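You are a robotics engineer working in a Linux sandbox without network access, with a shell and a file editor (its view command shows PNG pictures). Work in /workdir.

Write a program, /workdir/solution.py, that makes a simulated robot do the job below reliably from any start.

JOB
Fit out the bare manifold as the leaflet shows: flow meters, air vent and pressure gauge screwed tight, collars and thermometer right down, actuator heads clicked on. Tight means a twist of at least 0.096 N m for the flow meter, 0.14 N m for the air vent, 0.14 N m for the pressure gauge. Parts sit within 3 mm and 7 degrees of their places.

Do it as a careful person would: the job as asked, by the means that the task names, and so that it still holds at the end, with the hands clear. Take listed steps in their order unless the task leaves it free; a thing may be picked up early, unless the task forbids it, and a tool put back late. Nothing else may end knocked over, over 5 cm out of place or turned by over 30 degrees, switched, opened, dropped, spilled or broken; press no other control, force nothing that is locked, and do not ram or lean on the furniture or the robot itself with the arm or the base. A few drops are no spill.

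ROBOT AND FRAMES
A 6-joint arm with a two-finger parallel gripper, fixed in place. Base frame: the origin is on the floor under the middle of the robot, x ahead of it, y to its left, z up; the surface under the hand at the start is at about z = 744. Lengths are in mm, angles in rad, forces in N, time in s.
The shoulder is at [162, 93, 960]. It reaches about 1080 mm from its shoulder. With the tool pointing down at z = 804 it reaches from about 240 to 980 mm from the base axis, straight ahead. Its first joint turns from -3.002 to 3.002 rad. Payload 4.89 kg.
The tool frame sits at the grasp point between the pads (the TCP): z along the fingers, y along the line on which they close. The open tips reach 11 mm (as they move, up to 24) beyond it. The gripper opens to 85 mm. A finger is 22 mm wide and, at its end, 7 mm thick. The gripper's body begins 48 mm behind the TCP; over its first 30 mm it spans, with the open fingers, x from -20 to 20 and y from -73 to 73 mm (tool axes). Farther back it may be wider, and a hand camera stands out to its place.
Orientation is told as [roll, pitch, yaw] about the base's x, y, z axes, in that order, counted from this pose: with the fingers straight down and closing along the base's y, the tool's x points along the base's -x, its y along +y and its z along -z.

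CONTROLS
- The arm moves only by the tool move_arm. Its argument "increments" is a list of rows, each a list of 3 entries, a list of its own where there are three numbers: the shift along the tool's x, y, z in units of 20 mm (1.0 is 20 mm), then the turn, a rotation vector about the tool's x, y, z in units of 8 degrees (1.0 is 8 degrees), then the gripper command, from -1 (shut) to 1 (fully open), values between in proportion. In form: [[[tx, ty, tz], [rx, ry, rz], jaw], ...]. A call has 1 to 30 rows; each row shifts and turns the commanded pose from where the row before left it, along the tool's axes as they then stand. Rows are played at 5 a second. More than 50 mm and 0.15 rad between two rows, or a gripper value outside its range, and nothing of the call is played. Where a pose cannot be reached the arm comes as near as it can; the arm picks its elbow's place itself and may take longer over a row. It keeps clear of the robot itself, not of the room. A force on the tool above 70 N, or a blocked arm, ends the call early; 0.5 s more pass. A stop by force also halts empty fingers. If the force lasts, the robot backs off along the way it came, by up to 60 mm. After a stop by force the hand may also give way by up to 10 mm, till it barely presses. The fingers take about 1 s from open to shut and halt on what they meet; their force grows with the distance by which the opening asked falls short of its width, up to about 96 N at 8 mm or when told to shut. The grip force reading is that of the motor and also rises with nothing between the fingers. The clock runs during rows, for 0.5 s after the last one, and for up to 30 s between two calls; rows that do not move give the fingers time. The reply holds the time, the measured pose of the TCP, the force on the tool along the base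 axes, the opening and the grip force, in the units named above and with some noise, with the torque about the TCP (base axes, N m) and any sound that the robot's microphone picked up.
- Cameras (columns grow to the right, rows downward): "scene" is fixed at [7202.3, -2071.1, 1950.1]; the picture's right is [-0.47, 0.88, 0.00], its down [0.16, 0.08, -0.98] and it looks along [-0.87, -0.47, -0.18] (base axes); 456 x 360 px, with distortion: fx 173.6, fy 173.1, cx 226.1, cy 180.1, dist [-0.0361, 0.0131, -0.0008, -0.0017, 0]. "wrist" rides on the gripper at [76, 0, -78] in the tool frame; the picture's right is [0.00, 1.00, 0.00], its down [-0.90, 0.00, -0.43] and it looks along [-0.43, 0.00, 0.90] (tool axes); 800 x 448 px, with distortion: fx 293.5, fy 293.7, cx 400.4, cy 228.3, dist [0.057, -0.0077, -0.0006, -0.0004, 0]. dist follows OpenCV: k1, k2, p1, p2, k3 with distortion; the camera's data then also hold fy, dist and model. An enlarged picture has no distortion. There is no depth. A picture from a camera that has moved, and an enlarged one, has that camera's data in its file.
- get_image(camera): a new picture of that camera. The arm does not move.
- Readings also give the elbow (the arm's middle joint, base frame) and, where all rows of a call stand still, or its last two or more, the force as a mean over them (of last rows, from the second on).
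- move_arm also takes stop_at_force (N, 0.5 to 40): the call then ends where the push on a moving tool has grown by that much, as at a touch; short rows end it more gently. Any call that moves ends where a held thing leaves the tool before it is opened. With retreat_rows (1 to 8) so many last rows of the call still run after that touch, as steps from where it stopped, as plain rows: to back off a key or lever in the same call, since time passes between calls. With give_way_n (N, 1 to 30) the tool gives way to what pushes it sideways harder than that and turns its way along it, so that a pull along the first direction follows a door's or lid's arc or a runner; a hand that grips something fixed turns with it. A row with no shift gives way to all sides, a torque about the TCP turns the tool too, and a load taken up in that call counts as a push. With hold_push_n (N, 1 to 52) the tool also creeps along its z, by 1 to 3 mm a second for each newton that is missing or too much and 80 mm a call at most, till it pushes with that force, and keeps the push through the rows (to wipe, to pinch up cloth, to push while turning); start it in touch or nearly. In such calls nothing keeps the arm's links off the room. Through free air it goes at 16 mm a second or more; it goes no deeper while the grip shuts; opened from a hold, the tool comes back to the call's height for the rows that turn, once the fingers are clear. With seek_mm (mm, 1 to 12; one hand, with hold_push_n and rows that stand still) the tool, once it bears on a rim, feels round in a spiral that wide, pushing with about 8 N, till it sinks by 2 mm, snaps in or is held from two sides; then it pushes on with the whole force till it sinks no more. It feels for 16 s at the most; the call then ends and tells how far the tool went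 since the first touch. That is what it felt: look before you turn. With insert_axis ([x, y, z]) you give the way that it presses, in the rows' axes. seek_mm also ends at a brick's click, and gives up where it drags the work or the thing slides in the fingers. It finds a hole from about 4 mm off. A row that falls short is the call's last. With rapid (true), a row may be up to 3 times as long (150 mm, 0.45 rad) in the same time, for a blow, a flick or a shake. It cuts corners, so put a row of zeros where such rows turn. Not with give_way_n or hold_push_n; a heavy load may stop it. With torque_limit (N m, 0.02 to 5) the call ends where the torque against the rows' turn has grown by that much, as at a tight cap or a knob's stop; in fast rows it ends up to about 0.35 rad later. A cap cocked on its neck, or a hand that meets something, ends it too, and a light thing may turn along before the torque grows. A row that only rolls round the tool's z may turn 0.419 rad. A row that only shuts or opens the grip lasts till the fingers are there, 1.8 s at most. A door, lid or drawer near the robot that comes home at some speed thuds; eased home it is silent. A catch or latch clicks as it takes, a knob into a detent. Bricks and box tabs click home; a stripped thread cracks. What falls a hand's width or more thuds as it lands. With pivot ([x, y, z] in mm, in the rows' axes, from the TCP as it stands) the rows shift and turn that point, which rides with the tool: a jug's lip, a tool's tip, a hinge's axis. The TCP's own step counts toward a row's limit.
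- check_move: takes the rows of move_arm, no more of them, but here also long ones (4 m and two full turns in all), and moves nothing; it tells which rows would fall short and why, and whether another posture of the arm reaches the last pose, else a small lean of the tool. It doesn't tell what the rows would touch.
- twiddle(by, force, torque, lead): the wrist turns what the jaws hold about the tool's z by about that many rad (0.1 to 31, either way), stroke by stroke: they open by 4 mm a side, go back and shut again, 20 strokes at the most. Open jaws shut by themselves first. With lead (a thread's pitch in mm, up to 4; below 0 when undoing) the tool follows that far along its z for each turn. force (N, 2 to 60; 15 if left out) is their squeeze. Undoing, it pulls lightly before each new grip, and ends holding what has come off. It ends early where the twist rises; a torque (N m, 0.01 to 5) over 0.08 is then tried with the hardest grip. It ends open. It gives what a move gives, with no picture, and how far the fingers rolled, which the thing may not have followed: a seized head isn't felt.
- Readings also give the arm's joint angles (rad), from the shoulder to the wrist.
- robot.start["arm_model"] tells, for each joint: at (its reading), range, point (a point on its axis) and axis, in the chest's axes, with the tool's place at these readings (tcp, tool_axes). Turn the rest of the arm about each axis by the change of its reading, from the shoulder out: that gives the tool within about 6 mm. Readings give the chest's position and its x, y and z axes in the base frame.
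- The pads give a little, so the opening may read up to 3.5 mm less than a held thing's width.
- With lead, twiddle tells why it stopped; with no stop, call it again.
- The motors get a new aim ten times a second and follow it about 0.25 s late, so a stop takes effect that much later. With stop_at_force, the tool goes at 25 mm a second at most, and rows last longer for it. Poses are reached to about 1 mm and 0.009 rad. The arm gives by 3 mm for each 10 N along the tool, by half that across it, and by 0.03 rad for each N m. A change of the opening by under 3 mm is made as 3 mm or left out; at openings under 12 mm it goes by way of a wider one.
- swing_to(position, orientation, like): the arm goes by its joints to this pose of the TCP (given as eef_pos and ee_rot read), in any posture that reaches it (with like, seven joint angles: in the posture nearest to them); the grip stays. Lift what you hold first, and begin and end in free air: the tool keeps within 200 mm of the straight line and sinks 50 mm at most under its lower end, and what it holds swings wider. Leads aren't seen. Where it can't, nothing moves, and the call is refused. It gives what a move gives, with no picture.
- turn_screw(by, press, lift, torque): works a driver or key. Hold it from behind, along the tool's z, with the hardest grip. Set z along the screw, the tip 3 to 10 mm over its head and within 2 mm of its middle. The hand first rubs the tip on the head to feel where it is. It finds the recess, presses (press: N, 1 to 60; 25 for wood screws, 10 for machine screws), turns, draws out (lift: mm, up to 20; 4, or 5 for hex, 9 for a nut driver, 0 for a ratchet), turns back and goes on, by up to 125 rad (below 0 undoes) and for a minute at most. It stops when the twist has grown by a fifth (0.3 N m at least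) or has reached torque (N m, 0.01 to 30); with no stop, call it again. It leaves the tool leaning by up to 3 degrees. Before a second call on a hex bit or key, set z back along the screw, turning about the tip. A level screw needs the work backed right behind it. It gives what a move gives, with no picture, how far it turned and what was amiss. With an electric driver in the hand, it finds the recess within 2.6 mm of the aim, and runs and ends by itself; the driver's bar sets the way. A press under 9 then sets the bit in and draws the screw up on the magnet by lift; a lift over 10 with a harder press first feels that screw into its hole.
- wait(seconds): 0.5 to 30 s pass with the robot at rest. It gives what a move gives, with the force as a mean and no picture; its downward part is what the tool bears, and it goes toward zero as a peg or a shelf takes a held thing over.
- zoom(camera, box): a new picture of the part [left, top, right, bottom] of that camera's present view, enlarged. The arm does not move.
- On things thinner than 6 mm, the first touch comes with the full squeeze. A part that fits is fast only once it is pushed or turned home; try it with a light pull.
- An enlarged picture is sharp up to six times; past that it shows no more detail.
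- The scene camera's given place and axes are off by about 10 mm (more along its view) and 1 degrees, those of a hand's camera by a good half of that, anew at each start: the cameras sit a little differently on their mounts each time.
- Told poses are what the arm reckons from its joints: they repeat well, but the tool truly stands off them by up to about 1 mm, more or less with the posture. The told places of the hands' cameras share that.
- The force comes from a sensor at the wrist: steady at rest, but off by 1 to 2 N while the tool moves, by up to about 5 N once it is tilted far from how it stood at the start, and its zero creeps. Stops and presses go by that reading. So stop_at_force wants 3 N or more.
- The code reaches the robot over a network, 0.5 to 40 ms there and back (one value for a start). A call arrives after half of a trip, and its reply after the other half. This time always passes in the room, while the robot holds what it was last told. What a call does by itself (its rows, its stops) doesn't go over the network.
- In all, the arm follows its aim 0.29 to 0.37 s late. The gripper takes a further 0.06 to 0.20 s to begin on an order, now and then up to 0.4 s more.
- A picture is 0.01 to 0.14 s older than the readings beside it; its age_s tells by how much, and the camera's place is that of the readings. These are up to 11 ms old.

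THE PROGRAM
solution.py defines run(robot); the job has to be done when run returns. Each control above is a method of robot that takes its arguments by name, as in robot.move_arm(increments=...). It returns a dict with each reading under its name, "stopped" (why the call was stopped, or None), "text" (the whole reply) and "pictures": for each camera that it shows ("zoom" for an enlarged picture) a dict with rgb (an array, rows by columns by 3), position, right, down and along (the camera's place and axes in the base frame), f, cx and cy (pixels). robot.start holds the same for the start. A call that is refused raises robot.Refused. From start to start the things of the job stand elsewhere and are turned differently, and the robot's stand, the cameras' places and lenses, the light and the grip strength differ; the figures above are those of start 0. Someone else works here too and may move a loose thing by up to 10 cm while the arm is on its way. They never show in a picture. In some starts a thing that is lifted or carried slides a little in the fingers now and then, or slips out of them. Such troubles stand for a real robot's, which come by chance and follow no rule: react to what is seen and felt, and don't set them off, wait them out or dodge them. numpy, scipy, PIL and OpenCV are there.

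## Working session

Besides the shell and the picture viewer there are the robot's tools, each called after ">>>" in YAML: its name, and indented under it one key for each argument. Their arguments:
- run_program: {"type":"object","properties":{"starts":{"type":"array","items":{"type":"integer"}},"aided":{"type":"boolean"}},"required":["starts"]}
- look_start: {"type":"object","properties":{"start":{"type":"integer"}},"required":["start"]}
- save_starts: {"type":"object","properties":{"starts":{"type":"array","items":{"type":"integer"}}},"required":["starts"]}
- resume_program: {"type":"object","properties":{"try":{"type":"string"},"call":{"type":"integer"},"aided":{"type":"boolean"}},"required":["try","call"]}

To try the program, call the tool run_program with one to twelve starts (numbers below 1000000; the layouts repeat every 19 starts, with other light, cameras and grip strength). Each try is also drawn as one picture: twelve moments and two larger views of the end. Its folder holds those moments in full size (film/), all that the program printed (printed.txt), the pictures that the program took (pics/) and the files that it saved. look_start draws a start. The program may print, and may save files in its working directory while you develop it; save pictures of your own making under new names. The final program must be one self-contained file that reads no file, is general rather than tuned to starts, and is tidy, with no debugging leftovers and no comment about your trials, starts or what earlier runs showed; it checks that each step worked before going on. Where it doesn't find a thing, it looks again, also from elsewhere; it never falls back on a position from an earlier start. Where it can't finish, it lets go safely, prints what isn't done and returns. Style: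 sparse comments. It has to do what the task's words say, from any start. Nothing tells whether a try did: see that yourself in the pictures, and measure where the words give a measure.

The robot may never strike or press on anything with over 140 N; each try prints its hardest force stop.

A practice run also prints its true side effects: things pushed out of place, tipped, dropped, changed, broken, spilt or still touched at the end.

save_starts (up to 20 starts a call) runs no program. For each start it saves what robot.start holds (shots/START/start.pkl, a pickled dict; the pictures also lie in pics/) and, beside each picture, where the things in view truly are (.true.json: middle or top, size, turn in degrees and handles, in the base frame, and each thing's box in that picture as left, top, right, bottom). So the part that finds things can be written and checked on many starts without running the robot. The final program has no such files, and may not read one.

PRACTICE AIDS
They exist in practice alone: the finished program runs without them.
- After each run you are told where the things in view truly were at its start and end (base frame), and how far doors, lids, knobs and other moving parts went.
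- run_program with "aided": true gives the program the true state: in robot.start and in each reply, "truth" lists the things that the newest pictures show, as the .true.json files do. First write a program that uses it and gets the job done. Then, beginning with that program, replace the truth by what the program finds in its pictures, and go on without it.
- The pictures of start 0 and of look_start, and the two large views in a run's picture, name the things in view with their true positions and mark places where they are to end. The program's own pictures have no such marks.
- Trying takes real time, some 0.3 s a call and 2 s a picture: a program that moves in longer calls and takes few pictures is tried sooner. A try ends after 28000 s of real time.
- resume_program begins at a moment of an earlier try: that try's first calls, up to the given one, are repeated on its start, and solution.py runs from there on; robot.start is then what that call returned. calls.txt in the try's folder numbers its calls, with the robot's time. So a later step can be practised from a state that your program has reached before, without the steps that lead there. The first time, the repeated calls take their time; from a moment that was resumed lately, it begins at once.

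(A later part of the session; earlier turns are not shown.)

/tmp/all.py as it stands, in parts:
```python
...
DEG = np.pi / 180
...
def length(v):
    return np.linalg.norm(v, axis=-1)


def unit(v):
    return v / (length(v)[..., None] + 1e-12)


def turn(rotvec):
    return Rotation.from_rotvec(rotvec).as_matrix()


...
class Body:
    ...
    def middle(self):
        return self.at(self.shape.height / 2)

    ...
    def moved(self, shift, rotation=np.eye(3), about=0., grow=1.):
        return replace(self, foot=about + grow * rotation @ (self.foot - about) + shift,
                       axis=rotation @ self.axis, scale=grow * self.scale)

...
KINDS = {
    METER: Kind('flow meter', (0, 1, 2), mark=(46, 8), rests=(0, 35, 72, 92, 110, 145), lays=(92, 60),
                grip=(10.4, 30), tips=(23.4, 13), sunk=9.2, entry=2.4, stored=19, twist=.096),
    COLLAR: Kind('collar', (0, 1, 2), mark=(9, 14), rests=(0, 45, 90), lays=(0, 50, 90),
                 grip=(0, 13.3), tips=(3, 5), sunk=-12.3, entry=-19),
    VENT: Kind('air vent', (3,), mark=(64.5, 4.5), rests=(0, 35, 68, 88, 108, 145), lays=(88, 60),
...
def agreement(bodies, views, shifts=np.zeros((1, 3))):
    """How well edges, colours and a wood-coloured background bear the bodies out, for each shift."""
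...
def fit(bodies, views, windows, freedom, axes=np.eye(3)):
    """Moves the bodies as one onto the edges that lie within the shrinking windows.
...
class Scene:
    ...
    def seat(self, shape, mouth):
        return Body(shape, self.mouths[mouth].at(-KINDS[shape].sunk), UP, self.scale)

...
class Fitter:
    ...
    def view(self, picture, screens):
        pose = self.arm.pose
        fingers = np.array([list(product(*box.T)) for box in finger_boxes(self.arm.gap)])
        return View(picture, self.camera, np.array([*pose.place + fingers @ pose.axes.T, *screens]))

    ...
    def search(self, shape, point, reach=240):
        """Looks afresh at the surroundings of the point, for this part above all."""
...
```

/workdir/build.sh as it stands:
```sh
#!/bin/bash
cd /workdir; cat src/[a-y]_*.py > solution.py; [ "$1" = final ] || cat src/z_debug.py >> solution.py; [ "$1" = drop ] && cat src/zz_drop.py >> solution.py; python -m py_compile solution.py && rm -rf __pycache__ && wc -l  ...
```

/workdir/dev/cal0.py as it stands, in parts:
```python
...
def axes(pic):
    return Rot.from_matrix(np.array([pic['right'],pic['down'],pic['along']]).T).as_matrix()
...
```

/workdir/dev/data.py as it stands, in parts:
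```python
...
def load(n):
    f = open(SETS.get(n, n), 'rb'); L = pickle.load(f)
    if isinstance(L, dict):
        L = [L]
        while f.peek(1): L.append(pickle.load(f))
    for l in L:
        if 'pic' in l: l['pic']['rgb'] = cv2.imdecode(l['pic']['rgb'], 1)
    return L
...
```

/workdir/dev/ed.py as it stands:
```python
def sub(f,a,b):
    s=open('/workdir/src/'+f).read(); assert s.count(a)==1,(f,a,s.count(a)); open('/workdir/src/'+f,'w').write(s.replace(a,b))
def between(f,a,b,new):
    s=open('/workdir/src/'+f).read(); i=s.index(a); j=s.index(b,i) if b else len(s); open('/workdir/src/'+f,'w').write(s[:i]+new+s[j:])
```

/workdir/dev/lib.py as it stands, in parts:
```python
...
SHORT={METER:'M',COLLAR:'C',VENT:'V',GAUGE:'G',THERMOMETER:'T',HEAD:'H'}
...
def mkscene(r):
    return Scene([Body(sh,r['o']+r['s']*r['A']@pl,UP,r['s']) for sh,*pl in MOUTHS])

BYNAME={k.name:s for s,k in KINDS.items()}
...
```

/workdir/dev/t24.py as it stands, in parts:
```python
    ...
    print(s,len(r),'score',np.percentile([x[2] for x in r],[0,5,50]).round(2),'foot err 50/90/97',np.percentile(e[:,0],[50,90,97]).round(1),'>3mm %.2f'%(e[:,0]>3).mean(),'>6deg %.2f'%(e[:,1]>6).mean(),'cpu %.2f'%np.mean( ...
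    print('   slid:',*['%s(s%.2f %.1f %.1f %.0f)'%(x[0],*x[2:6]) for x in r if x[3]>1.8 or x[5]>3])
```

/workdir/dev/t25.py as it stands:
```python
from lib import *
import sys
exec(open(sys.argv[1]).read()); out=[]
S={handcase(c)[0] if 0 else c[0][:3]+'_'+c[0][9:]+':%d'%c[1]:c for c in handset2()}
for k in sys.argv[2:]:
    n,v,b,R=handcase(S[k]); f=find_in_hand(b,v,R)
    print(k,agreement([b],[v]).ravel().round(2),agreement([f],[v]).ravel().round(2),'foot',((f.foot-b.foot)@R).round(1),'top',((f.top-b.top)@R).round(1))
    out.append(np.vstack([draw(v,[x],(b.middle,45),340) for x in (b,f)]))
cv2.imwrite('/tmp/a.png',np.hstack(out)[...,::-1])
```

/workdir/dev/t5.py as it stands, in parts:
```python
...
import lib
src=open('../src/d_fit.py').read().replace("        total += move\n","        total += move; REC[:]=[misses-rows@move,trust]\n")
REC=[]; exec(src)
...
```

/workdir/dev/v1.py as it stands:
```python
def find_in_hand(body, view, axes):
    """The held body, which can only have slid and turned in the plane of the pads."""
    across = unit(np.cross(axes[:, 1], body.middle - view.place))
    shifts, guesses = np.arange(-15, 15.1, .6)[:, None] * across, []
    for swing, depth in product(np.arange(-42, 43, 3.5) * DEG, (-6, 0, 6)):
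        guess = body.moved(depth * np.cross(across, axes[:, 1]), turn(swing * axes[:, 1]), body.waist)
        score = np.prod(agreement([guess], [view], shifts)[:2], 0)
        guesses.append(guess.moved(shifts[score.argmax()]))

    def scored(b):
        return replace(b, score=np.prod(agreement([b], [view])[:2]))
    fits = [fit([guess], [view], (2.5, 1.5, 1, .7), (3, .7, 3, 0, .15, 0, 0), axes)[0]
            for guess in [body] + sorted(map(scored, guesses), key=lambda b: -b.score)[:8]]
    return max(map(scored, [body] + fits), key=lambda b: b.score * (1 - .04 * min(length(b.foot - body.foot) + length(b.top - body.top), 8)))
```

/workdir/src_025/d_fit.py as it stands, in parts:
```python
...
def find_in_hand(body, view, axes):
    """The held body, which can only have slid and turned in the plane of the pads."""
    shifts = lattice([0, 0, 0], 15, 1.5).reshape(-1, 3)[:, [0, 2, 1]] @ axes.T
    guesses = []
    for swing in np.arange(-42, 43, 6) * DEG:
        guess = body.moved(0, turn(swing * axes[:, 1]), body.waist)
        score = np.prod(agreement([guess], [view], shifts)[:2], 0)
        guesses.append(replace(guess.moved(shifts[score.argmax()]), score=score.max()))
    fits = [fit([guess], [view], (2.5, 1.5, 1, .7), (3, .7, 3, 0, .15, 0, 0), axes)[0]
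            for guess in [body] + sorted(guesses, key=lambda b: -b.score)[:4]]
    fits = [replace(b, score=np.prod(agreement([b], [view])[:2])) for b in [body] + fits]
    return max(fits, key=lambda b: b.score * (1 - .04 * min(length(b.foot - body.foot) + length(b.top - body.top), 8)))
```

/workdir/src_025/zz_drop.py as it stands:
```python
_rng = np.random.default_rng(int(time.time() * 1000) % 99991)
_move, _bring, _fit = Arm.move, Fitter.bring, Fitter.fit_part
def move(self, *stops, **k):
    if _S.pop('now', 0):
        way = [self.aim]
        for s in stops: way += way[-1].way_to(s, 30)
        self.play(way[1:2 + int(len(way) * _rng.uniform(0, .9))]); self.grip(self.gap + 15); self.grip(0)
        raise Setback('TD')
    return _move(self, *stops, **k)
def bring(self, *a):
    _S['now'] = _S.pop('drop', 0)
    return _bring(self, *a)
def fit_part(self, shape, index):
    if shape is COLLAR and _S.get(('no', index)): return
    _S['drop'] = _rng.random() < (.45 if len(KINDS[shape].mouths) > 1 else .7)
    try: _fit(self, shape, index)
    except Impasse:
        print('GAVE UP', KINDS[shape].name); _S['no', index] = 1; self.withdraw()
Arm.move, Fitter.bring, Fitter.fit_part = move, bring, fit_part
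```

View /tmp/a.png

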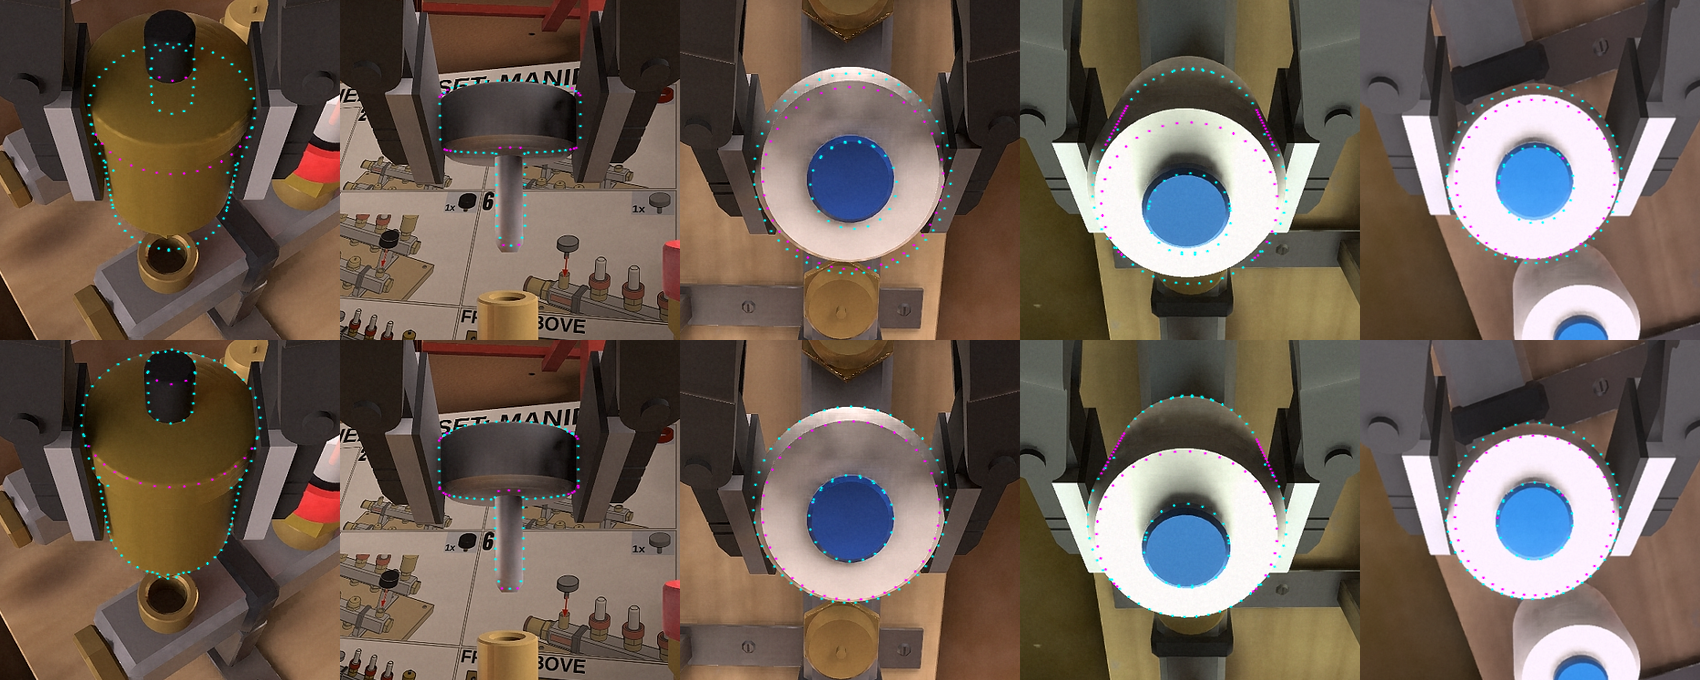

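```bash
cd /workdir/dev; ../lg 029_start99 596 640 'pic |gap [0-9.]* 0$' | head -24; cat > v2.py <<'E'
def find_in_hand(body, view, axes):
    """The held body, which can only have slid and turned in the plane of the pads."""
    def scored(b):
        return replace(b, score=np.prod(agreement([b], [view])[:2]))
    across = unit(np.cross(axes[:, 1], body.middle - view.place))
    shifts, guesses = np.arange(-18, 18.1, .6)[:, None] * across, []
    for swing, depth in product(np.arange(-42, 43, 3) * DEG, range(-12, 13, 3)):
        guess = body.moved(depth * np.cross(across, axes[:, 1]), turn(swing * axes[:, 1]), body.waist)
        guesses.append(scored(guess.moved(shifts[np.prod(agreement([guess], [view], shifts)[:2], 0).argmax()])))
    fits = [fit([guess], [view], (2, 1.5, 1, .7), (3, .7, 3, 0, .15, 0, 0), axes)[0]
            for guess in [body] + sorted(guesses, key=lambda b: -b.score)[:10]]
    return max(map(scored, [body] + fits),
               key=lambda b: b.score * (1 - .04 * min(length(b.foot - body.foot) + length(b.top - body.top), 8)))
E
sed -i 's/if x\[3\]>1.8 or x\[5\]>3/if x[3]>1.8 or x[5]>3 or abs(x[4])>2/' t24.py; python t24.py v2.py; python t25.py v2.py 029_99:90 025_57:73 025_69:30 025_69:31
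```

```text
 596 892.8 mv 1 [441.6, -334.9, 867.6] q6 -2.79 F [-1.4 -2.6 0.7] Tz 0.0 gap 43.3 87
 597 894.5 mv 14 torque=0.17 [441.0, -335.6, 866.2] q6 2.79 F [-1.6 -2.3 0. ] Tz 0.01 gap 43.3 87
 597 897.9 < stroke 0.01
 601 904.0 mv 1 [441.7, -334.7, 866.6] q6 -2.79 F [-0.7 4.2 0.7] Tz 0.01 gap 43.7 87
 602 905.6 mv 14 torque=0.17 [440.8, -335.4, 865.6] q6 2.80 F [-1. -0.9 0. ] Tz 0.03 gap 43.7 87
 602 909.1 < stroke 0.02
 606 915.2 mv 1 [441.8, -335.1, 865.4] q6 -2.79 F [-0.4 0.2 2.9] Tz -0.01 gap 43.7 87
 607 916.8 mv 9 torque=0.17 [441.9, -337.3, 864.6] q6 0.53 F [2.8 -5. -2.2] Tz 0.01 gap 43.7 87
 608 919.3 mv 19 torque=0.17 [441.3, -335.5, 864.0] q6 2.80 F [-1.5 -1.5 -3. ] Tz 0.12 gap 43.7 88
 608 923.7 < stroke 0.13
 612 929.6 mv 1 [441.9, -336.0, 864.2] q6 -2.79 F [1.2 -1.9 -0.1] Tz 0.02 gap 43.7 86
 613 931.2 mv 30 torque=0.17 [442.0, -336.0, 864.1] q6 -2.58 F [1.6 -0.3 -3.2] Tz -0.24 gap 43.7 86 SIR 3: TORQUE
 614 932.5 mv 1 [442.0, -336.0, 864.1] q6 -2.55 F [1.2 0. -2.9] Tz 0.25 gap 43.7 86
 615 933.3 mv 1 [442.0, -336.0, 864.1] q6 -2.50 F [1. -0.3 -3.7] Tz 0.25 gap 43.7 86
 616 934.1 mv 1 [442.0, -336.0, 864.1] q6 -2.47 F [1.1 -1. -3.9] Tz 0.96 gap 43.7 86
 616 935.0 < stroke 0.94
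 616 935.0 < screw_in True
 619 938.4 < finish True
 621 939.4 < seen_over -2.12
 621 939.4 > fit_part [thermometer 5]
 629 949.8 < inspect [<thermometer [377.7 -396.3 753.6] lean 61 az 51 s0.37> [V87 V88]]
 629 949.8 > pick 
 635 959.1 mv 1 [378.4, -388.9, 776.5] q6 -1.93 F [1.3 -0.6 -3. ] Tz 0.03 gap 36.1 87
 636 960.7 mv 6 [378.4, -388.3, 817.0] q6 -1.93 F [1.5 -0.1 -4.1] Tz 0.01 gap 36.1 83
M 109 score [0.38 0.43 0.57] foot err 50/90/97 [0.1 0.3 0.5] >3mm 0.00 >6deg 0.00 cpu 0.33
   slid:
C 106 score [0.42 0.57 0.71] foot err 50/90/97 [0.8 2.1 3.1] >3mm 0.04 >6deg 0.00 cpu 0.40
   slid:
V 39 score [0.43 0.51 0.59] foot err 50/90/97 [0.1 0.4 0.4] >3mm 0.00 >6deg 0.00 cpu 0.34
   slid: 029_96:49(s0.64 0.8 4.5 1) 029_99:49(s0.55 0.4 9.1 0) 029_99:50(s0.46 13.7 6.9 6)
G 37 score [0.59 0.62 0.77] foot err 50/90/97 [0.4 1.  1.3] >3mm 0.00 >6deg 0.00 cpu 0.42
   slid: 028_79:54(s0.62 0.4 -5.3 1) 028_80:55(s0.75 0.4 -6.5 1)
T 44 score [0.31 0.45 0.7 ] foot err 50/90/97 [1.1 7.3 9.7] >3mm 0.18 >6deg 0.12 cpu 0.39
   slid: 025_57:73(s0.76 3.1 -1.3 4) 025_69:65(s0.72 0.7 -5.0 1) 025_74:60(s0.74 2.0 -0.5 2) 028_57:65(s0.71 2.3 -1.3 2) 029_96:60(s0.53 1.5 -2.0 1)
H 107 score [0.39 0.49 0.67] foot err 50/90/97 [0.2 1.8 4.1] >3mm 0.06 >6deg 0.00 cpu 0.43
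   slid: 028_79:65(s0.44 3.6 1.1 1) 029_101:74(s0.78 0.5 -4.7 2) 029_99:107(s0.74 4.0 -2.4 3)
029_99:90 [0.   0.74 0.45] [0.42 0.74 0.44] foot [ 1.4  0.4 -0.3] top [0.5 0.4 1.4]
025_57:73 [0.36 0.85 0.65] [0.83 0.91 0.68] foot [ 0.6 -0.4  3.3] top [-0.6 -0.4  1.3]
025_69:30 [0.25 0.8  0.54] [0.66 0.84 0.54] foot [0.  0.2 1.1] top [1.3 0.2 1.2]
025_69:31 [0.22 0.78 0.54] [0.47 0.82 0.55] foot [-0.5  0.3  0.6] top [2.5 0.3 0.8]
```

View /tmp/a.png

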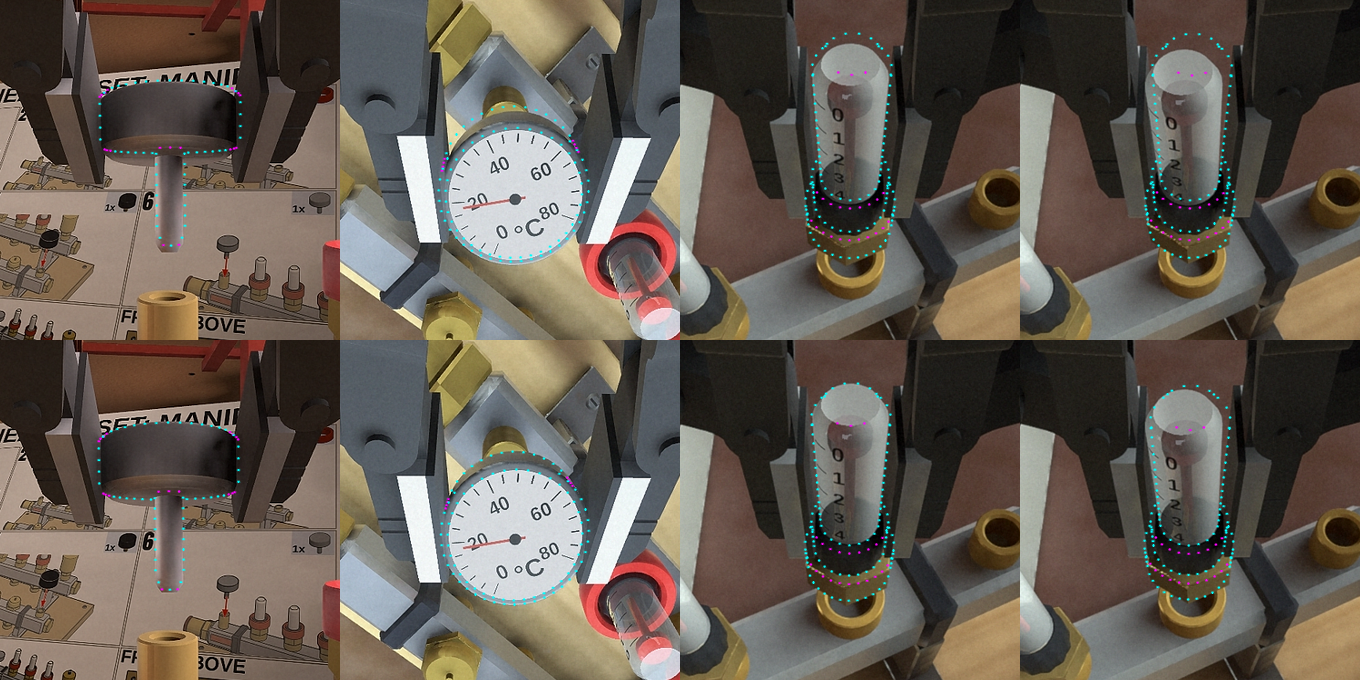

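```bash
cd /workdir/dev; python - <<'E'
from ed import *
s=open('v2.py').read().replace("np.arange(-42, 43, 3) * DEG, range(-12, 13, 3)","np.arange(-42, 43, 3.5) * DEG, (-8, -4, 0, 4, 8)").replace("(2, 1.5, 1, .7)","(2.5, 1.5, 1, .7)").replace("np.arange(-18, 18.1, .6)","np.arange(-15, 15.1, .6)")
between('d_fit.py','def find_in_hand',None,s+'\n\n')
E
python t24.py; python - <<'E'
from lib import *
from collections import defaultdict
D=defaultdict(list); vec=lambda s:np.array(re.split('[ ,]+',s.strip()),float)
for d in sorted(glob.glob('/workdir/runs/02[4589]_*')):
    sc=mkscene(pickle.load(open(d+'/cal.pkl','rb'))); Ls=open(d+'/log.txt').read().split('\n')
    for i,l in enumerate(Ls):
        m=re.search(r'> fit_part \[(.*) (\d)\]',l)
        if m: tg=sc.seat(BYNAME[m[1]],int(m[2]))
        m=re.search(r' mv \d+ [^\[]*\[(.*?)\]',l)
        if m: z=vec(m[1])[2]
        if '> enter' in l and 'find_in_hand' in Ls[i-1] and KINDS[tg.shape].twist:
            mid=vec(re.search(r'\[(.*?)\]',Ls[i-1])[1])[2]; e=None; n=0
            for k in Ls[i+1:]:
                m=re.search(r' mv \d+ [^\[]*\[(.*?)\].* gap \S+ (\d+)',k)
                if not m or int(m[2])<5: break
                e=vec(m[1])[2]; n+=1
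            D[SHORT[tg.shape]].append((round(float(mid+e-z-tg.middle[2]),1),d[-11:-8]+d[-3:],n,'!!' in k))
for k,v in D.items(): v.sort(); print(k,len(v),v[:4],v[len(v)//2],v[-5:])
E
```

```text
M 109 score [0.38 0.44 0.57] foot err 50/90/97 [0.1 0.3 0.5] >3mm 0.00 >6deg 0.00 cpu 0.18
   slid:
C 106 score [0.42 0.57 0.71] foot err 50/90/97 [0.7 1.9 2.6] >3mm 0.01 >6deg 0.00 cpu 0.20
   slid:
V 39 score [0.42 0.51 0.59] foot err 50/90/97 [0.1 0.3 0.4] >3mm 0.00 >6deg 0.00 cpu 0.19
   slid: 025_78:50(s0.58 0.1 2.3 0) 029_96:49(s0.64 0.8 4.8 1) 029_99:49(s0.55 0.4 8.9 0) 029_99:50(s0.42 13.4 5.9 6)
G 37 score [0.59 0.62 0.77] foot err 50/90/97 [0.4 1.2 1.6] >3mm 0.00 >6deg 0.00 cpu 0.22
   slid: 028_79:54(s0.61 0.4 -5.2 1) 028_80:55(s0.75 0.3 -6.3 1)
T 44 score [0.24 0.45 0.71] foot err 50/90/97 [1.1 3.6 9.1] >3mm 0.12 >6deg 0.07 cpu 0.20
   slid: 025_57:73(s0.76 3.0 -1.3 3) 025_69:65(s0.73 1.2 -5.5 1) 028_57:65(s0.71 2.3 -1.3 2) 029_96:60(s0.53 1.5 -2.0 1) 029_99:90(s0.24 0.9 -0.9 3)
H 107 score [0.39 0.49 0.67] foot err 50/90/97 [0.1 1.3 3.7] >3mm 0.05 >6deg 0.00 cpu 0.22
   slid: 028_79:65(s0.44 3.6 1.0 1) 029_101:74(s0.78 0.5 -4.8 2) 029_99:107(s0.74 4.1 -2.4 3)
M 130 [(2.8, '024t43', 3, False), (3.0, '028t81', 4, False), (3.3, '028t81', 4, False), (3.4, '029t96', 4, False)] (4.8, '028t83', 1, False) [(6.0, '029t98', 2, False), (6.1, '028t87', 1, False), (6.4, '029t91', 2, False), (7.1, '025t69', 12, True), (7.1, '025t69', 12, True)]
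V 43 [(2.6, '029t99', 1, False), (3.0, '029t96', 1, False), (3.3, '028t85', 3, False), (3.7, '025t73', 3, False)] (4.9, '025t76', 2, False) [(6.1, '028t82', 2, False), (6.1, '029t98', 1, False), (6.3, '028t79', 1, False), (6.6, '028t80', 2, False), (6.6, '29_101', 2, False)]
G 42 [(2.3, '29_100', 5, False), (2.6, '024t47', 8, False), (2.6, '028t85', 4, False), (2.6, '028t88', 3, False)] (4.2, '028t82', 1, False) [(5.5, '028t87', 4, False), (5.6, '024t59', 2, False), (5.9, '028t79', 2, False), (7.1, '028t80', 1, False), (7.5, '025t57', 2, False)]
```

```bash
cd /workdir; ./build.sh; df -h /workdir | tail -1
```

```text
1746 solution.py
/dev/vda        252G   12G   70G  15% /
```

>>> run_program:
  starts: [102,103,104,105,106,107,108,109,110,111,112,113]

```text
start 102: the program ran to its end; ended at 947 s after 657 calls; force stops 0; side effects: none; picture: runs/030_start102/film.png
truly, at the start (base frame, mm): locking collar middle [701.0, -92.0, 742.0], turned -108.0 degrees; locking collar middle [625.0, -99.0, 742.0], turned -144.0 degrees; locking collar middle [758.0, -205.0, 742.0], turned -129.0 degrees; dial thermometer middle [277.0, -436.0, 754.0], turned 78.0 degrees; flow meter middle [591.0, -162.0, 791.0], turned -145.0 degrees; actuator head middle [177.0, -582.0, 755.0], turned 131.0 degrees; flow meter middle [629.0, -216.0, 791.0], turned -145.0 degrees; actuator head middle [238.0, -667.0, 755.0], turned -140.0 degrees; flow meter middle [667.0, -271.0, 791.0], turned -145.0 degrees; actuator head middle [504.0, -727.0, 755.0], turned 2.0 degrees; air vent middle [362.0, -654.0, 790.0], turned -142.0 degrees; pressure gauge middle [318.0, -597.0, 775.0], turned -142.0 degrees; flow meter block middle [629.0, -216.0, 750.0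], turned -55.0 degrees
truly, at the end (base frame, mm): locking collar middle [584.0, -430.0, 865.0], turned -167.0 degrees; locking collar middle [547.0, -470.0, 865.0], turned 124.0 degrees; locking collar middle [511.0, -509.0, 865.0], turned 134.0 degrees; dial thermometer middle [623.0, -387.0, 855.0], turned 75.0 degrees; flow meter middle [511.0, -510.0, 873.0], turned 68.0 degrees; actuator head middle [512.0, -365.0, 839.0], turned 70.0 degrees; flow meter middle [584.0, -431.0, 873.0], turned 81.0 degrees; actuator head middle [439.0, -444.0, 839.0], turned -151.0 degrees; flow meter middle [547.0, -470.0, 873.0], turned 84.0 degrees; actuator head middle [476.0, -404.0, 839.0], turned 139.0 degrees; air vent middle [468.0, -556.0, 872.0], turned 111.0 degrees; pressure gauge middle [394.0, -493.0, 828.0], turned 108.0 degrees; flow meter block middle [629.0, -216.0, 750.0], turned -55.0 degrees; leaflet middle [853.0, -504.0, 862.0], turned -158.0 degrees
281 pick the part has left the fingers
The manifold is fitted out.
fitted 12 cpu 79 MB 267

start 103: the program ran to its end; ended at 858 s after 567 calls; force stops 0; side effects: none; picture: runs/030_start103/film.png
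truly, at the start (base frame, mm): locking collar middle [650.0, -44.0, 745.0], turned -126.0 degrees; locking collar middle [704.0, -99.0, 745.0], turned -110.0 degrees; locking collar middle [694.0, -171.0, 745.0], turned -118.0 degrees; dial thermometer middle [211.0, -457.0, 757.0], turned 104.0 degrees; flow meter middle [534.0, -152.0, 793.0], turned -118.0 degrees; actuator head middle [170.0, -580.0, 758.0], turned 47.0 degrees; flow meter middle [592.0, -182.0, 793.0], turned -118.0 degrees; actuator head middle [212.0, -651.0, 758.0], turned -151.0 degrees; flow meter middle [650.0, -213.0, 793.0], turned -118.0 degrees; actuator head middle [270.0, -716.0, 758.0], turned 15.0 degrees; air vent middle [420.0, -667.0, 792.0], turned -137.0 degrees; pressure gauge middle [371.0, -614.0, 777.0], turned -137.0 degrees; flow meter block middle [592.0, -182.0, 753.0], turned -28.0 degrees
truly, at the end (base frame, mm): locking collar middle [543.0, -366.0, 867.0], turned 174.0 degrees; locking collar middle [509.0, -406.0, 867.0], turned -171.0 degrees; locking collar middle [474.0, -447.0, 867.0], turned 137.0 degrees; dial thermometer middle [580.0, -320.0, 857.0], turned 125.0 degrees; flow meter middle [474.0, -447.0, 874.0], turned 24.0 degrees; actuator head middle [468.0, -303.0, 841.0], turned 57.0 degrees; flow meter middle [508.0, -406.0, 874.0], turned -161.0 degrees; actuator head middle [400.0, -385.0, 841.0], turned -149.0 degrees; flow meter middle [543.0, -365.0, 874.0], turned -153.0 degrees; actuator head middle [434.0, -344.0, 841.0], turned -128.0 degrees; air vent middle [434.0, -495.0, 873.0], turned -149.0 degrees; pressure gauge middle [357.0, -436.0, 830.0], turned -154.0 degrees; flow meter block middle [592.0, -182.0, 753.0], turned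 -28.0 degrees; leaflet middle [814.0, -426.0, 876.0], turned -156.0 degrees
The manifold is fitted out.
fitted 12 cpu 73 MB 258

start 104: the program ran to its end; ended at 975 s after 661 calls; force stops 1, the hardest at 70 N; side effects: none; picture: runs/030_start104/film.png
truly, at the start (base frame, mm): locking collar middle [833.0, -91.0, 756.0], turned -138.0 degrees; locking collar middle [872.0, -287.0, 756.0], turned -124.0 degrees; locking collar middle [953.0, -234.0, 756.0], turned -129.0 degrees; dial thermometer middle [390.0, -386.0, 767.0], turned 144.0 degrees; flow meter middle [748.0, -141.0, 802.0], turned -157.0 degrees; actuator head middle [263.0, -589.0, 769.0], turned -140.0 degrees; flow meter middle [773.0, -200.0, 802.0], turned -157.0 degrees; actuator head middle [358.0, -649.0, 769.0], turned 43.0 degrees; flow meter middle [798.0, -258.0, 802.0], turned -157.0 degrees; actuator head middle [482.0, -800.0, 769.0], turned -161.0 degrees; air vent middle [545.0, -664.0, 801.0], turned -143.0 degrees; pressure gauge middle [503.0, -609.0, 787.0], turned -143.0 degrees
truly, at the end (base frame, mm): locking collar middle [657.0, -441.0, 874.0], turned 164.0 degrees; locking collar middle [619.0, -476.0, 874.0], turned -173.0 degrees; locking collar middle [695.0, -407.0, 874.0], turned -150.0 degrees; dial thermometer middle [736.0, -368.0, 865.0], turned -168.0 degrees; flow meter middle [620.0, -476.0, 881.0], turned 20.0 degrees; actuator head middle [556.0, -408.0, 848.0], turned -156.0 degrees; flow meter middle [657.0, -441.0, 881.0], turned 25.0 degrees; actuator head middle [594.0, -373.0, 848.0], turned 132.0 degrees; flow meter middle [695.0, -406.0, 881.0], turned 40.0 degrees; actuator head middle [632.0,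 -337.0, 850.0], turned 87.0 degrees; air vent middle [575.0, -518.0, 880.0], turned 74.0 degrees; pressure gauge middle [509.0, -452.0, 838.0], turned 72.0 degrees; flow meter block middle [773.0, -200.0, 763.0], turned -67.0 degrees; leaflet middle [899.0, -548.0, 873.0], turned -165.0 degrees
The manifold is fitted out.
fitted 12 cpu 74 MB 261

start 105: the program ran to its end; ended at 1085 s after 698 calls; force stops 0; side effects: none; picture: runs/030_start105/film.png
truly, at the start (base frame, mm): locking collar middle [757.0, -59.0, 755.0], turned -106.0 degrees; locking collar middle [781.0, -118.0, 755.0], turned -128.0 degrees; locking collar middle [857.0, -180.0, 755.0], turned -130.0 degrees; dial thermometer middle [295.0, -479.0, 766.0], turned -19.0 degrees; flow meter middle [652.0, -172.0, 801.0], turned -112.0 degrees; actuator head middle [263.0, -652.0, 768.0], turned 154.0 degrees; flow meter middle [710.0, -196.0, 801.0], turned -112.0 degrees; actuator head middle [395.0, -731.0, 768.0], turned 178.0 degrees; flow meter middle [769.0, -220.0, 801.0], turned -112.0 degrees; actuator head middle [600.0, -742.0, 768.0], turned 12.0 degrees; air vent middle [509.0, -633.0, 800.0], turned -117.0 degrees; pressure gauge middle [447.0, -602.0, 786.0], turned -117.0 degrees; gauge block middle [447.0, -602.0, 762.0], turned -27.0 degrees
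truly, at the end (base frame, mm): locking collar middle [576.0, -479.0, 873.0], turned 169.0 degrees; locking collar middle [609.0, -439.0, 873.0], turned 174.0 degrees; locking collar middle [643.0, -401.0, 873.0], turned -180.0 degrees; dial thermometer middle [678.0, -357.0, 863.0], turned -18.0 degrees; flow meter middle [576.0, -479.0, 880.0], turned 175.0 degrees; actuator head middle [504.0, -419.0, 847.0], turned -160.0 degrees; flow meter middle [609.0, -440.0, 880.0], turned -158.0 degrees; actuator head middle [571.0, -340.0, 847.0], turned 83.0 degrees; flow meter middle [642.0, -400.0, 880.0], turned -175.0 degrees; actuator head middle [538.0, -380.0, 847.0], turned -117.0 degrees; air vent middle [537.0, -525.0, 879.0], turned -144.0 degrees; pressure gauge middle [463.0, -468.0, 837.0], turned -144.0 degrees; flow meter block middle [710.0, -197.0, 762.0], turned -23.0 degrees; leaflet middle [927.0, -449.0, 879.0], turned -155.0 degrees
366 pick the part has left the fingers
The manifold is fitted out.
fitted 12 cpu 83 MB 266

start 106: the program ran to its end; ended at 988 s after 617 calls; force stops 0; side effects: none; picture: runs/030_start106/film.png
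truly, at the start (base frame, mm): locking collar middle [687.0, -125.0, 746.0], turned -95.0 degrees; locking collar middle [722.0, -215.0, 746.0], turned -124.0 degrees; locking collar middle [817.0, -239.0, 746.0], turned -116.0 degrees; dial thermometer middle [298.0, -555.0, 758.0], turned 143.0 degrees; flow meter middle [625.0, -220.0, 797.0], turned -134.0 degrees; actuator head middle [166.0, -647.0, 760.0], turned -52.0 degrees; flow meter middle [676.0, -270.0, 797.0], turned -134.0 degrees; actuator head middle [266.0, -723.0, 760.0], turned -71.0 degrees; flow meter middle [727.0, -319.0, 797.0], turned -134.0 degrees; actuator head middle [305.0, -810.0, 760.0], turned 166.0 degrees; air vent middle [411.0, -756.0, 796.0], turned -141.0 degrees; pressure gauge middle [362.0, -696.0, 780.0], turned -141.0 degrees
truly, at the end (base frame, mm): locking collar middle [548.0, -517.0, 877.0], turned -157.0 degrees; locking collar middle [507.0, -558.0, 877.0], turned 160.0 degrees; locking collar middle [587.0, -476.0, 877.0], turned -170.0 degrees; dial thermometer middle [631.0, -431.0, 866.0], turned -159.0 degrees; flow meter middle [548.0, -516.0, 885.0], turned -15.0 degrees; actuator head middle [473.0, -444.0, 849.0], turned -133.0 degrees; flow meter middle [508.0, -557.0, 885.0], turned 174.0 degrees; actuator head middle [513.0, -403.0, 849.0], turned 52.0 degrees; flow meter middle [588.0, -475.0, 885.0], turned -27.0 degrees; actuator head middle [433.0, -485.0, 849.0], turned 173.0 degrees; air vent middle [461.0, -606.0, 884.0], turned 4.0 degrees; pressure gauge middle [383.0, -536.0, 837.0], turned 0.0 degrees; flow meter block middle [676.0, -270.0, 754.0], turned -44.0 degrees; leaflet middle [850.0, -551.0, 875.0], turned -158.0 degrees
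The manifold is fitted out.
fitted 12 cpu 73 MB 260

start 107: the program ran to its end; ended at 976 s after 663 calls; force stops 0; side effects: none; picture: runs/030_start107/film.png
truly, at the start (base frame, mm): locking collar middle [599.0, -61.0, 757.0], turned -121.0 degrees; locking collar middle [664.0, -238.0, 757.0], turned -144.0 degrees; locking collar middle [688.0, -163.0, 757.0], turned -159.0 degrees; dial thermometer middle [163.0, -398.0, 774.0], turned 42.0 degrees; flow meter middle [534.0, -80.0, 805.0], turned -148.0 degrees; actuator head middle [41.0, -527.0, 770.0], turned -76.0 degrees; flow meter middle [568.0, -137.0, 805.0], turned -148.0 degrees; actuator head middle [129.0, -570.0, 770.0], turned 84.0 degrees; flow meter middle [603.0, -193.0, 805.0], turned -148.0 degrees; actuator head middle [182.0, -638.0, 770.0], turned -111.0 degrees; air vent middle [261.0, -517.0, 804.0], turned -131.0 degrees; pressure gauge middle [206.0, -470.0, 789.0], turned -131.0 degrees; flow meter block middle [568.0, -137.0, 764.0], turned -58.0 degrees
truly, at the end (base frame, mm): locking collar middle [458.0, -410.0, 879.0], turned 155.0 degrees; locking collar middle [417.0, -444.0, 879.0], turned 159.0 degrees; locking collar middle [499.0, -375.0, 879.0], turned 147.0 degrees; dial thermometer middle [544.0, -338.0, 869.0], turned 85.0 degrees; flow meter middle [458.0, -410.0, 887.0], turned 77.0 degrees; actuator head middle [396.0, -335.0, 853.0], turned 95.0 degrees; flow meter middle [417.0, -444.0, 887.0], turned 82.0 degrees; actuator head middle [355.0, -369.0, 853.0], turned -121.0 degrees; flow meter middle [499.0, -375.0, 887.0], turned 94.0 degrees; actuator head middle [437.0, -301.0, 853.0], turned 70.0 degrees;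 air vent middle [369.0, -485.0, 886.0], turned 137.0 degrees; pressure gauge middle [303.0, -412.0, 842.0], turned 135.0 degrees; flow meter block middle [568.0, -137.0, 764.0], turned -59.0 degrees; gauge block middle [206.0, -471.0, 764.0], turned -41.0 degrees; leaflet middle [757.0, -483.0, 889.0], turned -165.0 degrees
The manifold is fitted out.
fitted 12 cpu 78 MB 260

start 108: the program ran to its end; ended at 890 s after 602 calls; force stops 0; side effects: none; picture: runs/030_start108/film.png
truly, at the start (base frame, mm): locking collar middle [815.0, -223.0, 740.0], turned -119.0 degrees; locking collar middle [756.0, -237.0, 740.0], turned -152.0 degrees; locking collar middle [855.0, -297.0, 740.0], turned -150.0 degrees; dial thermometer middle [268.0, -618.0, 752.0], turned 8.0 degrees; flow meter middle [670.0, -237.0, 787.0], turned -157.0 degrees; actuator head middle [176.0, -652.0, 760.0], turned -127.0 degrees; flow meter middle [694.0, -296.0, 787.0], turned -157.0 degrees; actuator head middle [322.0, -707.0, 753.0], turned 45.0 degrees; flow meter middle [719.0, -355.0, 787.0], turned -157.0 degrees; actuator head middle [254.0, -772.0, 753.0], turned -82.0 degrees; air vent middle [367.0, -647.0, 786.0], turned -141.0 degrees; pressure gauge middle [323.0, -593.0, 772.0], turned -141.0 degrees; gauge block middle [323.0, -593.0, 748.0], turned -51.0 degrees
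truly, at the end (base frame, mm): locking collar middle [555.0, -532.0, 859.0], turned -178.0 degrees; locking collar middle [515.0, -564.0, 859.0], turned 146.0 degrees; locking collar middle [595.0, -499.0, 859.0], turned 156.0 degrees; dial thermometer middle [639.0, -463.0, 850.0], turned 113.0 degrees; flow meter middle [515.0, -564.0, 866.0], turned 112.0 degrees; actuator head middle [496.0, -459.0, 834.0], turned -96.0 degrees; flow meter middle [595.0, -498.0, 866.0], turned 124.0 degrees; actuator head middle [535.0, -426.0, 834.0], turned 17.0 degrees; flow meter middle [555.0, -531.0, 866.0], turned 121.0 degrees; actuator head middle [455.0, -491.0, 834.0], turned -167.0 degrees; air vent middle [468.0, -603.0, 865.0], turned 151.0 degrees; pressure gauge middle [405.0, -533.0, 823.0], turned 163.0 degrees; flow meter block middle [694.0, -296.0, 748.0], turned -67.0 degrees; leaflet middle [843.0, -616.0, 868.0], turned -165.0 degrees; gauge block middle [323.0, -593.0, 748.0], turned -51.0 degrees
329 pick the part has left the fingers
The manifold is fitted out.
fitted 12 cpu 77 MB 262

start 109: the program ran to its end; ended at 1054 s after 715 calls; force stops 0; side effects: none; picture: runs/030_start109/film.png
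truly, at the start (base frame, mm): locking collar middle [728.0, -71.0, 754.0], turned -129.0 degrees; locking collar middle [734.0, -144.0, 754.0], turned -109.0 degrees; locking collar middle [828.0, -172.0, 754.0], turned -115.0 degrees; dial thermometer middle [331.0, -510.0, 765.0], turned 146.0 degrees; flow meter middle [621.0, -164.0, 805.0], turned -125.0 degrees; actuator head middle [217.0, -505.0, 768.0], turned 62.0 degrees; flow meter middle [679.0, -204.0, 805.0], turned -125.0 degrees; actuator head middle [226.0, -612.0, 768.0], turned -54.0 degrees; flow meter middle [737.0, -245.0, 805.0], turned -125.0 degrees; actuator head middle [314.0, -724.0, 768.0], turned 174.0 degrees; air vent middle [423.0, -649.0, 804.0], turned -124.0 degrees; pressure gauge middle [359.0, -606.0, 789.0], turned -124.0 degrees; gauge block middle [359.0, -606.0, 762.0], turned -34.0 degrees
truly, at the end (base frame, mm): locking collar middle [556.0, -426.0, 885.0], turned 169.0 degrees; locking collar middle [515.0, -465.0, 885.0], turned -170.0 degrees; locking collar middle [597.0, -386.0, 885.0], turned -166.0 degrees; dial thermometer middle [641.0, -341.0, 875.0], turned -104.0 degrees; flow meter middle [515.0, -466.0, 893.0], turned -38.0 degrees; actuator head middle [442.0, -392.0, 857.0], turned -131.0 degrees; flow meter middle [597.0, -385.0, 893.0], turned -22.0 degrees; actuator head middle [523.0, -311.0, 857.0], turned 44.0 degrees; flow meter middle [556.0, -425.0, 893.0], turned -31.0 degrees; actuator head middle [483.0, -352.0, 857.0], turned 113.0 degrees; air vent middle [467.0, -513.0, 892.0], turned 1.0 degrees; pressure gauge middle [391.0, -442.0, 845.0], turned -4.0 degrees; flow meter block middle [679.0, -204.0, 762.0], turned -35.0 degrees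; leaflet middle [864.0, -460.0, 880.0], turned -161.0 degrees
The manifold is fitted out.
fitted 12 cpu 77 MB 268

start 110: the program ran to its end; ended at 938 s after 593 calls; force stops 0; side effects: none; picture: runs/030_start110/film.png
truly, at the start (base frame, mm): locking collar middle [773.0, 14.0, 739.0], turned -139.0 degrees; locking collar middle [847.0, -54.0, 739.0], turned -157.0 degrees; locking collar middle [907.0, -105.0, 739.0], turned -129.0 degrees; dial thermometer middle [485.0, -488.0, 752.0], turned -41.0 degrees; flow meter middle [688.0, -68.0, 791.0], turned -120.0 degrees; actuator head middle [330.0, -564.0, 753.0], turned -74.0 degrees; flow meter middle [749.0, -103.0, 791.0], turned -120.0 degrees; actuator head middle [464.0, -690.0, 753.0], turned 10.0 degrees; flow meter middle [811.0, -137.0, 791.0], turned -120.0 degrees; actuator head middle [647.0, -661.0, 753.0], turned 121.0 degrees; air vent middle [471.0, -551.0, 790.0], turned -135.0 degrees; pressure gauge middle [417.0, -496.0, 774.0], turned -135.0 degrees
truly, at the end (base frame, mm): locking collar middle [713.0, -321.0, 870.0], turned 166.0 degrees; locking collar middle [677.0, -366.0, 870.0], turned 148.0 degrees; locking collar middle [641.0, -411.0, 870.0], turned 175.0 degrees; dial thermometer middle [752.0, -272.0, 860.0], turned 89.0 degrees; flow meter middle [642.0, -411.0, 878.0], turned 83.0 degrees; actuator head middle [631.0, -257.0, 842.0], turned 83.0 degrees; flow meter middle [678.0, -366.0, 878.0], turned 87.0 degrees; actuator head middle [560.0, -347.0, 842.0], turned -122.0 degrees; flow meter middle [713.0, -321.0, 878.0], turned 93.0 degrees; actuator head middle [596.0, -301.0, 842.0], turned 138.0 degrees; air vent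 middle [600.0, -464.0, 877.0], turned 108.0 degrees; pressure gauge middle [516.0, -403.0, 830.0], turned 100.0 degrees; flow meter block middle [749.0, -103.0, 747.0], turned -30.0 degrees; leaflet middle [989.0, -361.0, 867.0], turned -153.0 degrees
The manifold is fitted out.
fitted 12 cpu 73 MB 258

start 111: the program ran to its end; ended at 926 s after 601 calls; force stops 0; side effects: none; picture: runs/030_start111/film.png
truly, at the start (base frame, mm): locking collar middle [628.0, -17.0, 750.0], turned -107.0 degrees; locking collar middle [712.0, -137.0, 750.0], turned -167.0 degrees; locking collar middle [737.0, -196.0, 750.0], turned -139.0 degrees; dial thermometer middle [321.0, -312.0, 761.0], turned -158.0 degrees; flow meter middle [554.0, -156.0, 796.0], turned -126.0 degrees; actuator head middle [106.0, -441.0, 762.0], turned -58.0 degrees; flow meter middle [606.0, -193.0, 796.0], turned -126.0 degrees; actuator head middle [236.0, -576.0, 762.0], turned 44.0 degrees; flow meter middle [657.0, -230.0, 796.0], turned -126.0 degrees; actuator head middle [359.0, -652.0, 769.0], turned -119.0 degrees; air vent middle [321.0, -555.0, 795.0], turned -132.0 degrees; pressure gauge middle [270.0, -508.0, 781.0], turned -132.0 degrees; flow meter block middle [606.0, -193.0, 757.0], turned -36.0 degrees; gauge block middle [270.0, -508.0, 757.0], turned -42.0 degrees; leaflet middle [736.0, -466.0, 872.0], turned -156.0 degrees
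truly, at the end (base frame, mm): locking collar middle [527.0, -367.0, 868.0], turned -170.0 degrees; locking collar middle [451.0, -436.0, 868.0], turned 130.0 degrees; locking collar middle [489.0, -402.0, 868.0], turned 166.0 degrees; dial thermometer middle [569.0, -329.0, 858.0], turned -174.0 degrees; flow meter middle [451.0, -436.0, 875.0], turned 24.0 degrees; actuator head middle [426.0, -332.0, 842.0], turned -143.0 degrees; flow meter middle [489.0, -401.0, 875.0], turned -34.0 degrees; actuator head middle [464.0, -297.0, 842.0], turned 52.0 degrees; flow meter middle [527.0, -367.0, 875.0], turned 39.0 degrees; actuator head middle [388.0, -367.0, 842.0], turned -146.0 degrees; air vent middle [406.0, -477.0, 874.0], turned 50.0 degrees; pressure gauge middle [340.0, -410.0, 832.0], turned 47.0 degrees; flow meter block middle [605.0, -194.0, 757.0], turned -36.0 degrees; leaflet middle [736.0, -466.0, 872.0], turned -156.0 degrees
The manifold is fitted out.
fitted 12 cpu 76 MB 257

start 112: the program ran to its end; ended at 1142 s after 803 calls; force stops 0; side effects: none; picture: runs/030_start112/film.png
truly, at the start (base frame, mm): locking collar middle [738.0, -173.0, 749.0], turned -105.0 degrees; locking collar middle [763.0, -262.0, 749.0], turned -168.0 degrees; locking collar middle [832.0, -286.0, 749.0], turned -144.0 degrees; dial thermometer middle [276.0, -554.0, 759.0], turned -98.0 degrees; flow meter middle [626.0, -235.0, 801.0], turned -133.0 degrees; actuator head middle [136.0, -645.0, 764.0], turned 175.0 degrees; flow meter middle [678.0, -283.0, 801.0], turned -133.0 degrees; actuator head middle [182.0, -760.0, 764.0], turned 111.0 degrees; flow meter middle [729.0, -332.0, 801.0], turned -133.0 degrees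; actuator head middle [288.0, -916.0, 764.0], turned -84.0 degrees; air vent middle [354.0, -703.0, 800.0], turned -139.0 degrees; pressure gauge middle [304.0, -644.0, 784.0], turned -139.0 degrees; flow meter block middle [678.0, -283.0, 758.0], turned -43.0 degrees
truly, at the end (base frame, mm): locking collar middle [577.0, -491.0, 881.0], turned -163.0 degrees; locking collar middle [490.0, -566.0, 881.0], turned 102.0 degrees; locking collar middle [535.0, -529.0, 881.0], turned 160.0 degrees; dial thermometer middle [625.0, -451.0, 870.0], turned 6.0 degrees; flow meter middle [491.0, -566.0, 889.0], turned -136.0 degrees; actuator head middle [467.0, -450.0, 853.0], turned 121.0 degrees; flow meter middle [534.0, -529.0, 889.0], turned 123.0 degrees; actuator head middle [510.0, -412.0, 852.0], turned 66.0 degrees; flow meter middle [578.0, -491.0, 889.0], turned 134.0 degrees; actuator head middle [423.0, -487.0, 853.0], turned -130.0 degrees; air vent middle [439.0, -610.0, 888.0], turned 152.0 degrees; pressure gauge middle [369.0, -534.0, 841.0], turned 150.0 degrees; flow meter block middle [678.0, -283.0, 758.0], turned -43.0 degrees; leaflet middle [820.0, -604.0, 879.0], turned -159.0 degrees; gauge block middle [304.0, -644.0, 758.0], turned -49.0 degrees
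197 bring stopped in row 18: the held thing left the t
The manifold is fitted out.
fitted 12 cpu 99 MB 277

start 113: the program ran to its end; ended at 960 s after 676 calls; force stops 1, the hardest at 70 N; side effects: none; picture: runs/030_start113/film.png
truly, at the start (base frame, mm): locking collar middle [786.0, -200.0, 753.0], turned -110.0 degrees; locking collar middle [779.0, -292.0, 753.0], turned -133.0 degrees; dial thermometer middle [266.0, -552.0, 770.0], turned -128.0 degrees; flow meter middle [627.0, -147.0, 800.0], turned -149.0 degrees; flow meter middle [660.0, -202.0, 800.0], turned -149.0 degrees; actuator head middle [274.0, -739.0, 766.0], turned -116.0 degrees; flow meter middle [693.0, -257.0, 800.0], turned -149.0 degrees; actuator head middle [525.0, -709.0, 766.0], turned 93.0 degrees; air vent middle [376.0, -638.0, 799.0], turned -128.0 degrees; pressure gauge middle [321.0, -595.0, 784.0], turned -128.0 degrees; gauge block middle [321.0, -595.0, 760.0], turned -38.0 degrees
truly, at the end (base frame, mm): locking collar middle [509.0, -496.0, 872.0], turned 163.0 degrees; locking collar middle [586.0, -425.0, 872.0], turned -162.0 degrees; locking collar middle [548.0, -461.0, 872.0], turned 178.0 degrees; dial thermometer middle [628.0, -388.0, 862.0], turned -51.0 degrees; flow meter middle [510.0, -496.0, 879.0], turned 35.0 degrees; actuator head middle [523.0, -356.0, 846.0], turned 101.0 degrees; flow meter middle [586.0, -426.0, 879.0], turned 43.0 degrees; actuator head middle [484.0, -391.0, 846.0], turned 126.0 degrees; flow meter middle [548.0, -461.0, 879.0], turned 32.0 degrees; actuator head middle [446.0, -427.0, 846.0], turned -149.0 degrees; air vent middle [465.0, -537.0, 878.0], turned 77.0 degrees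; pressure gauge middle [398.0, -471.0, 835.0], turned 91.0 degrees; flow meter block middle [660.0, -201.0, 760.0], turned -59.0 degrees; gauge block middle [321.0, -595.0, 760.0], turned -38.0 degrees; leaflet middle [856.0, -525.0, 872.0], turned -162.0 degrees
The manifold is fitted out.
fitted 12 cpu 75 MB 259
```

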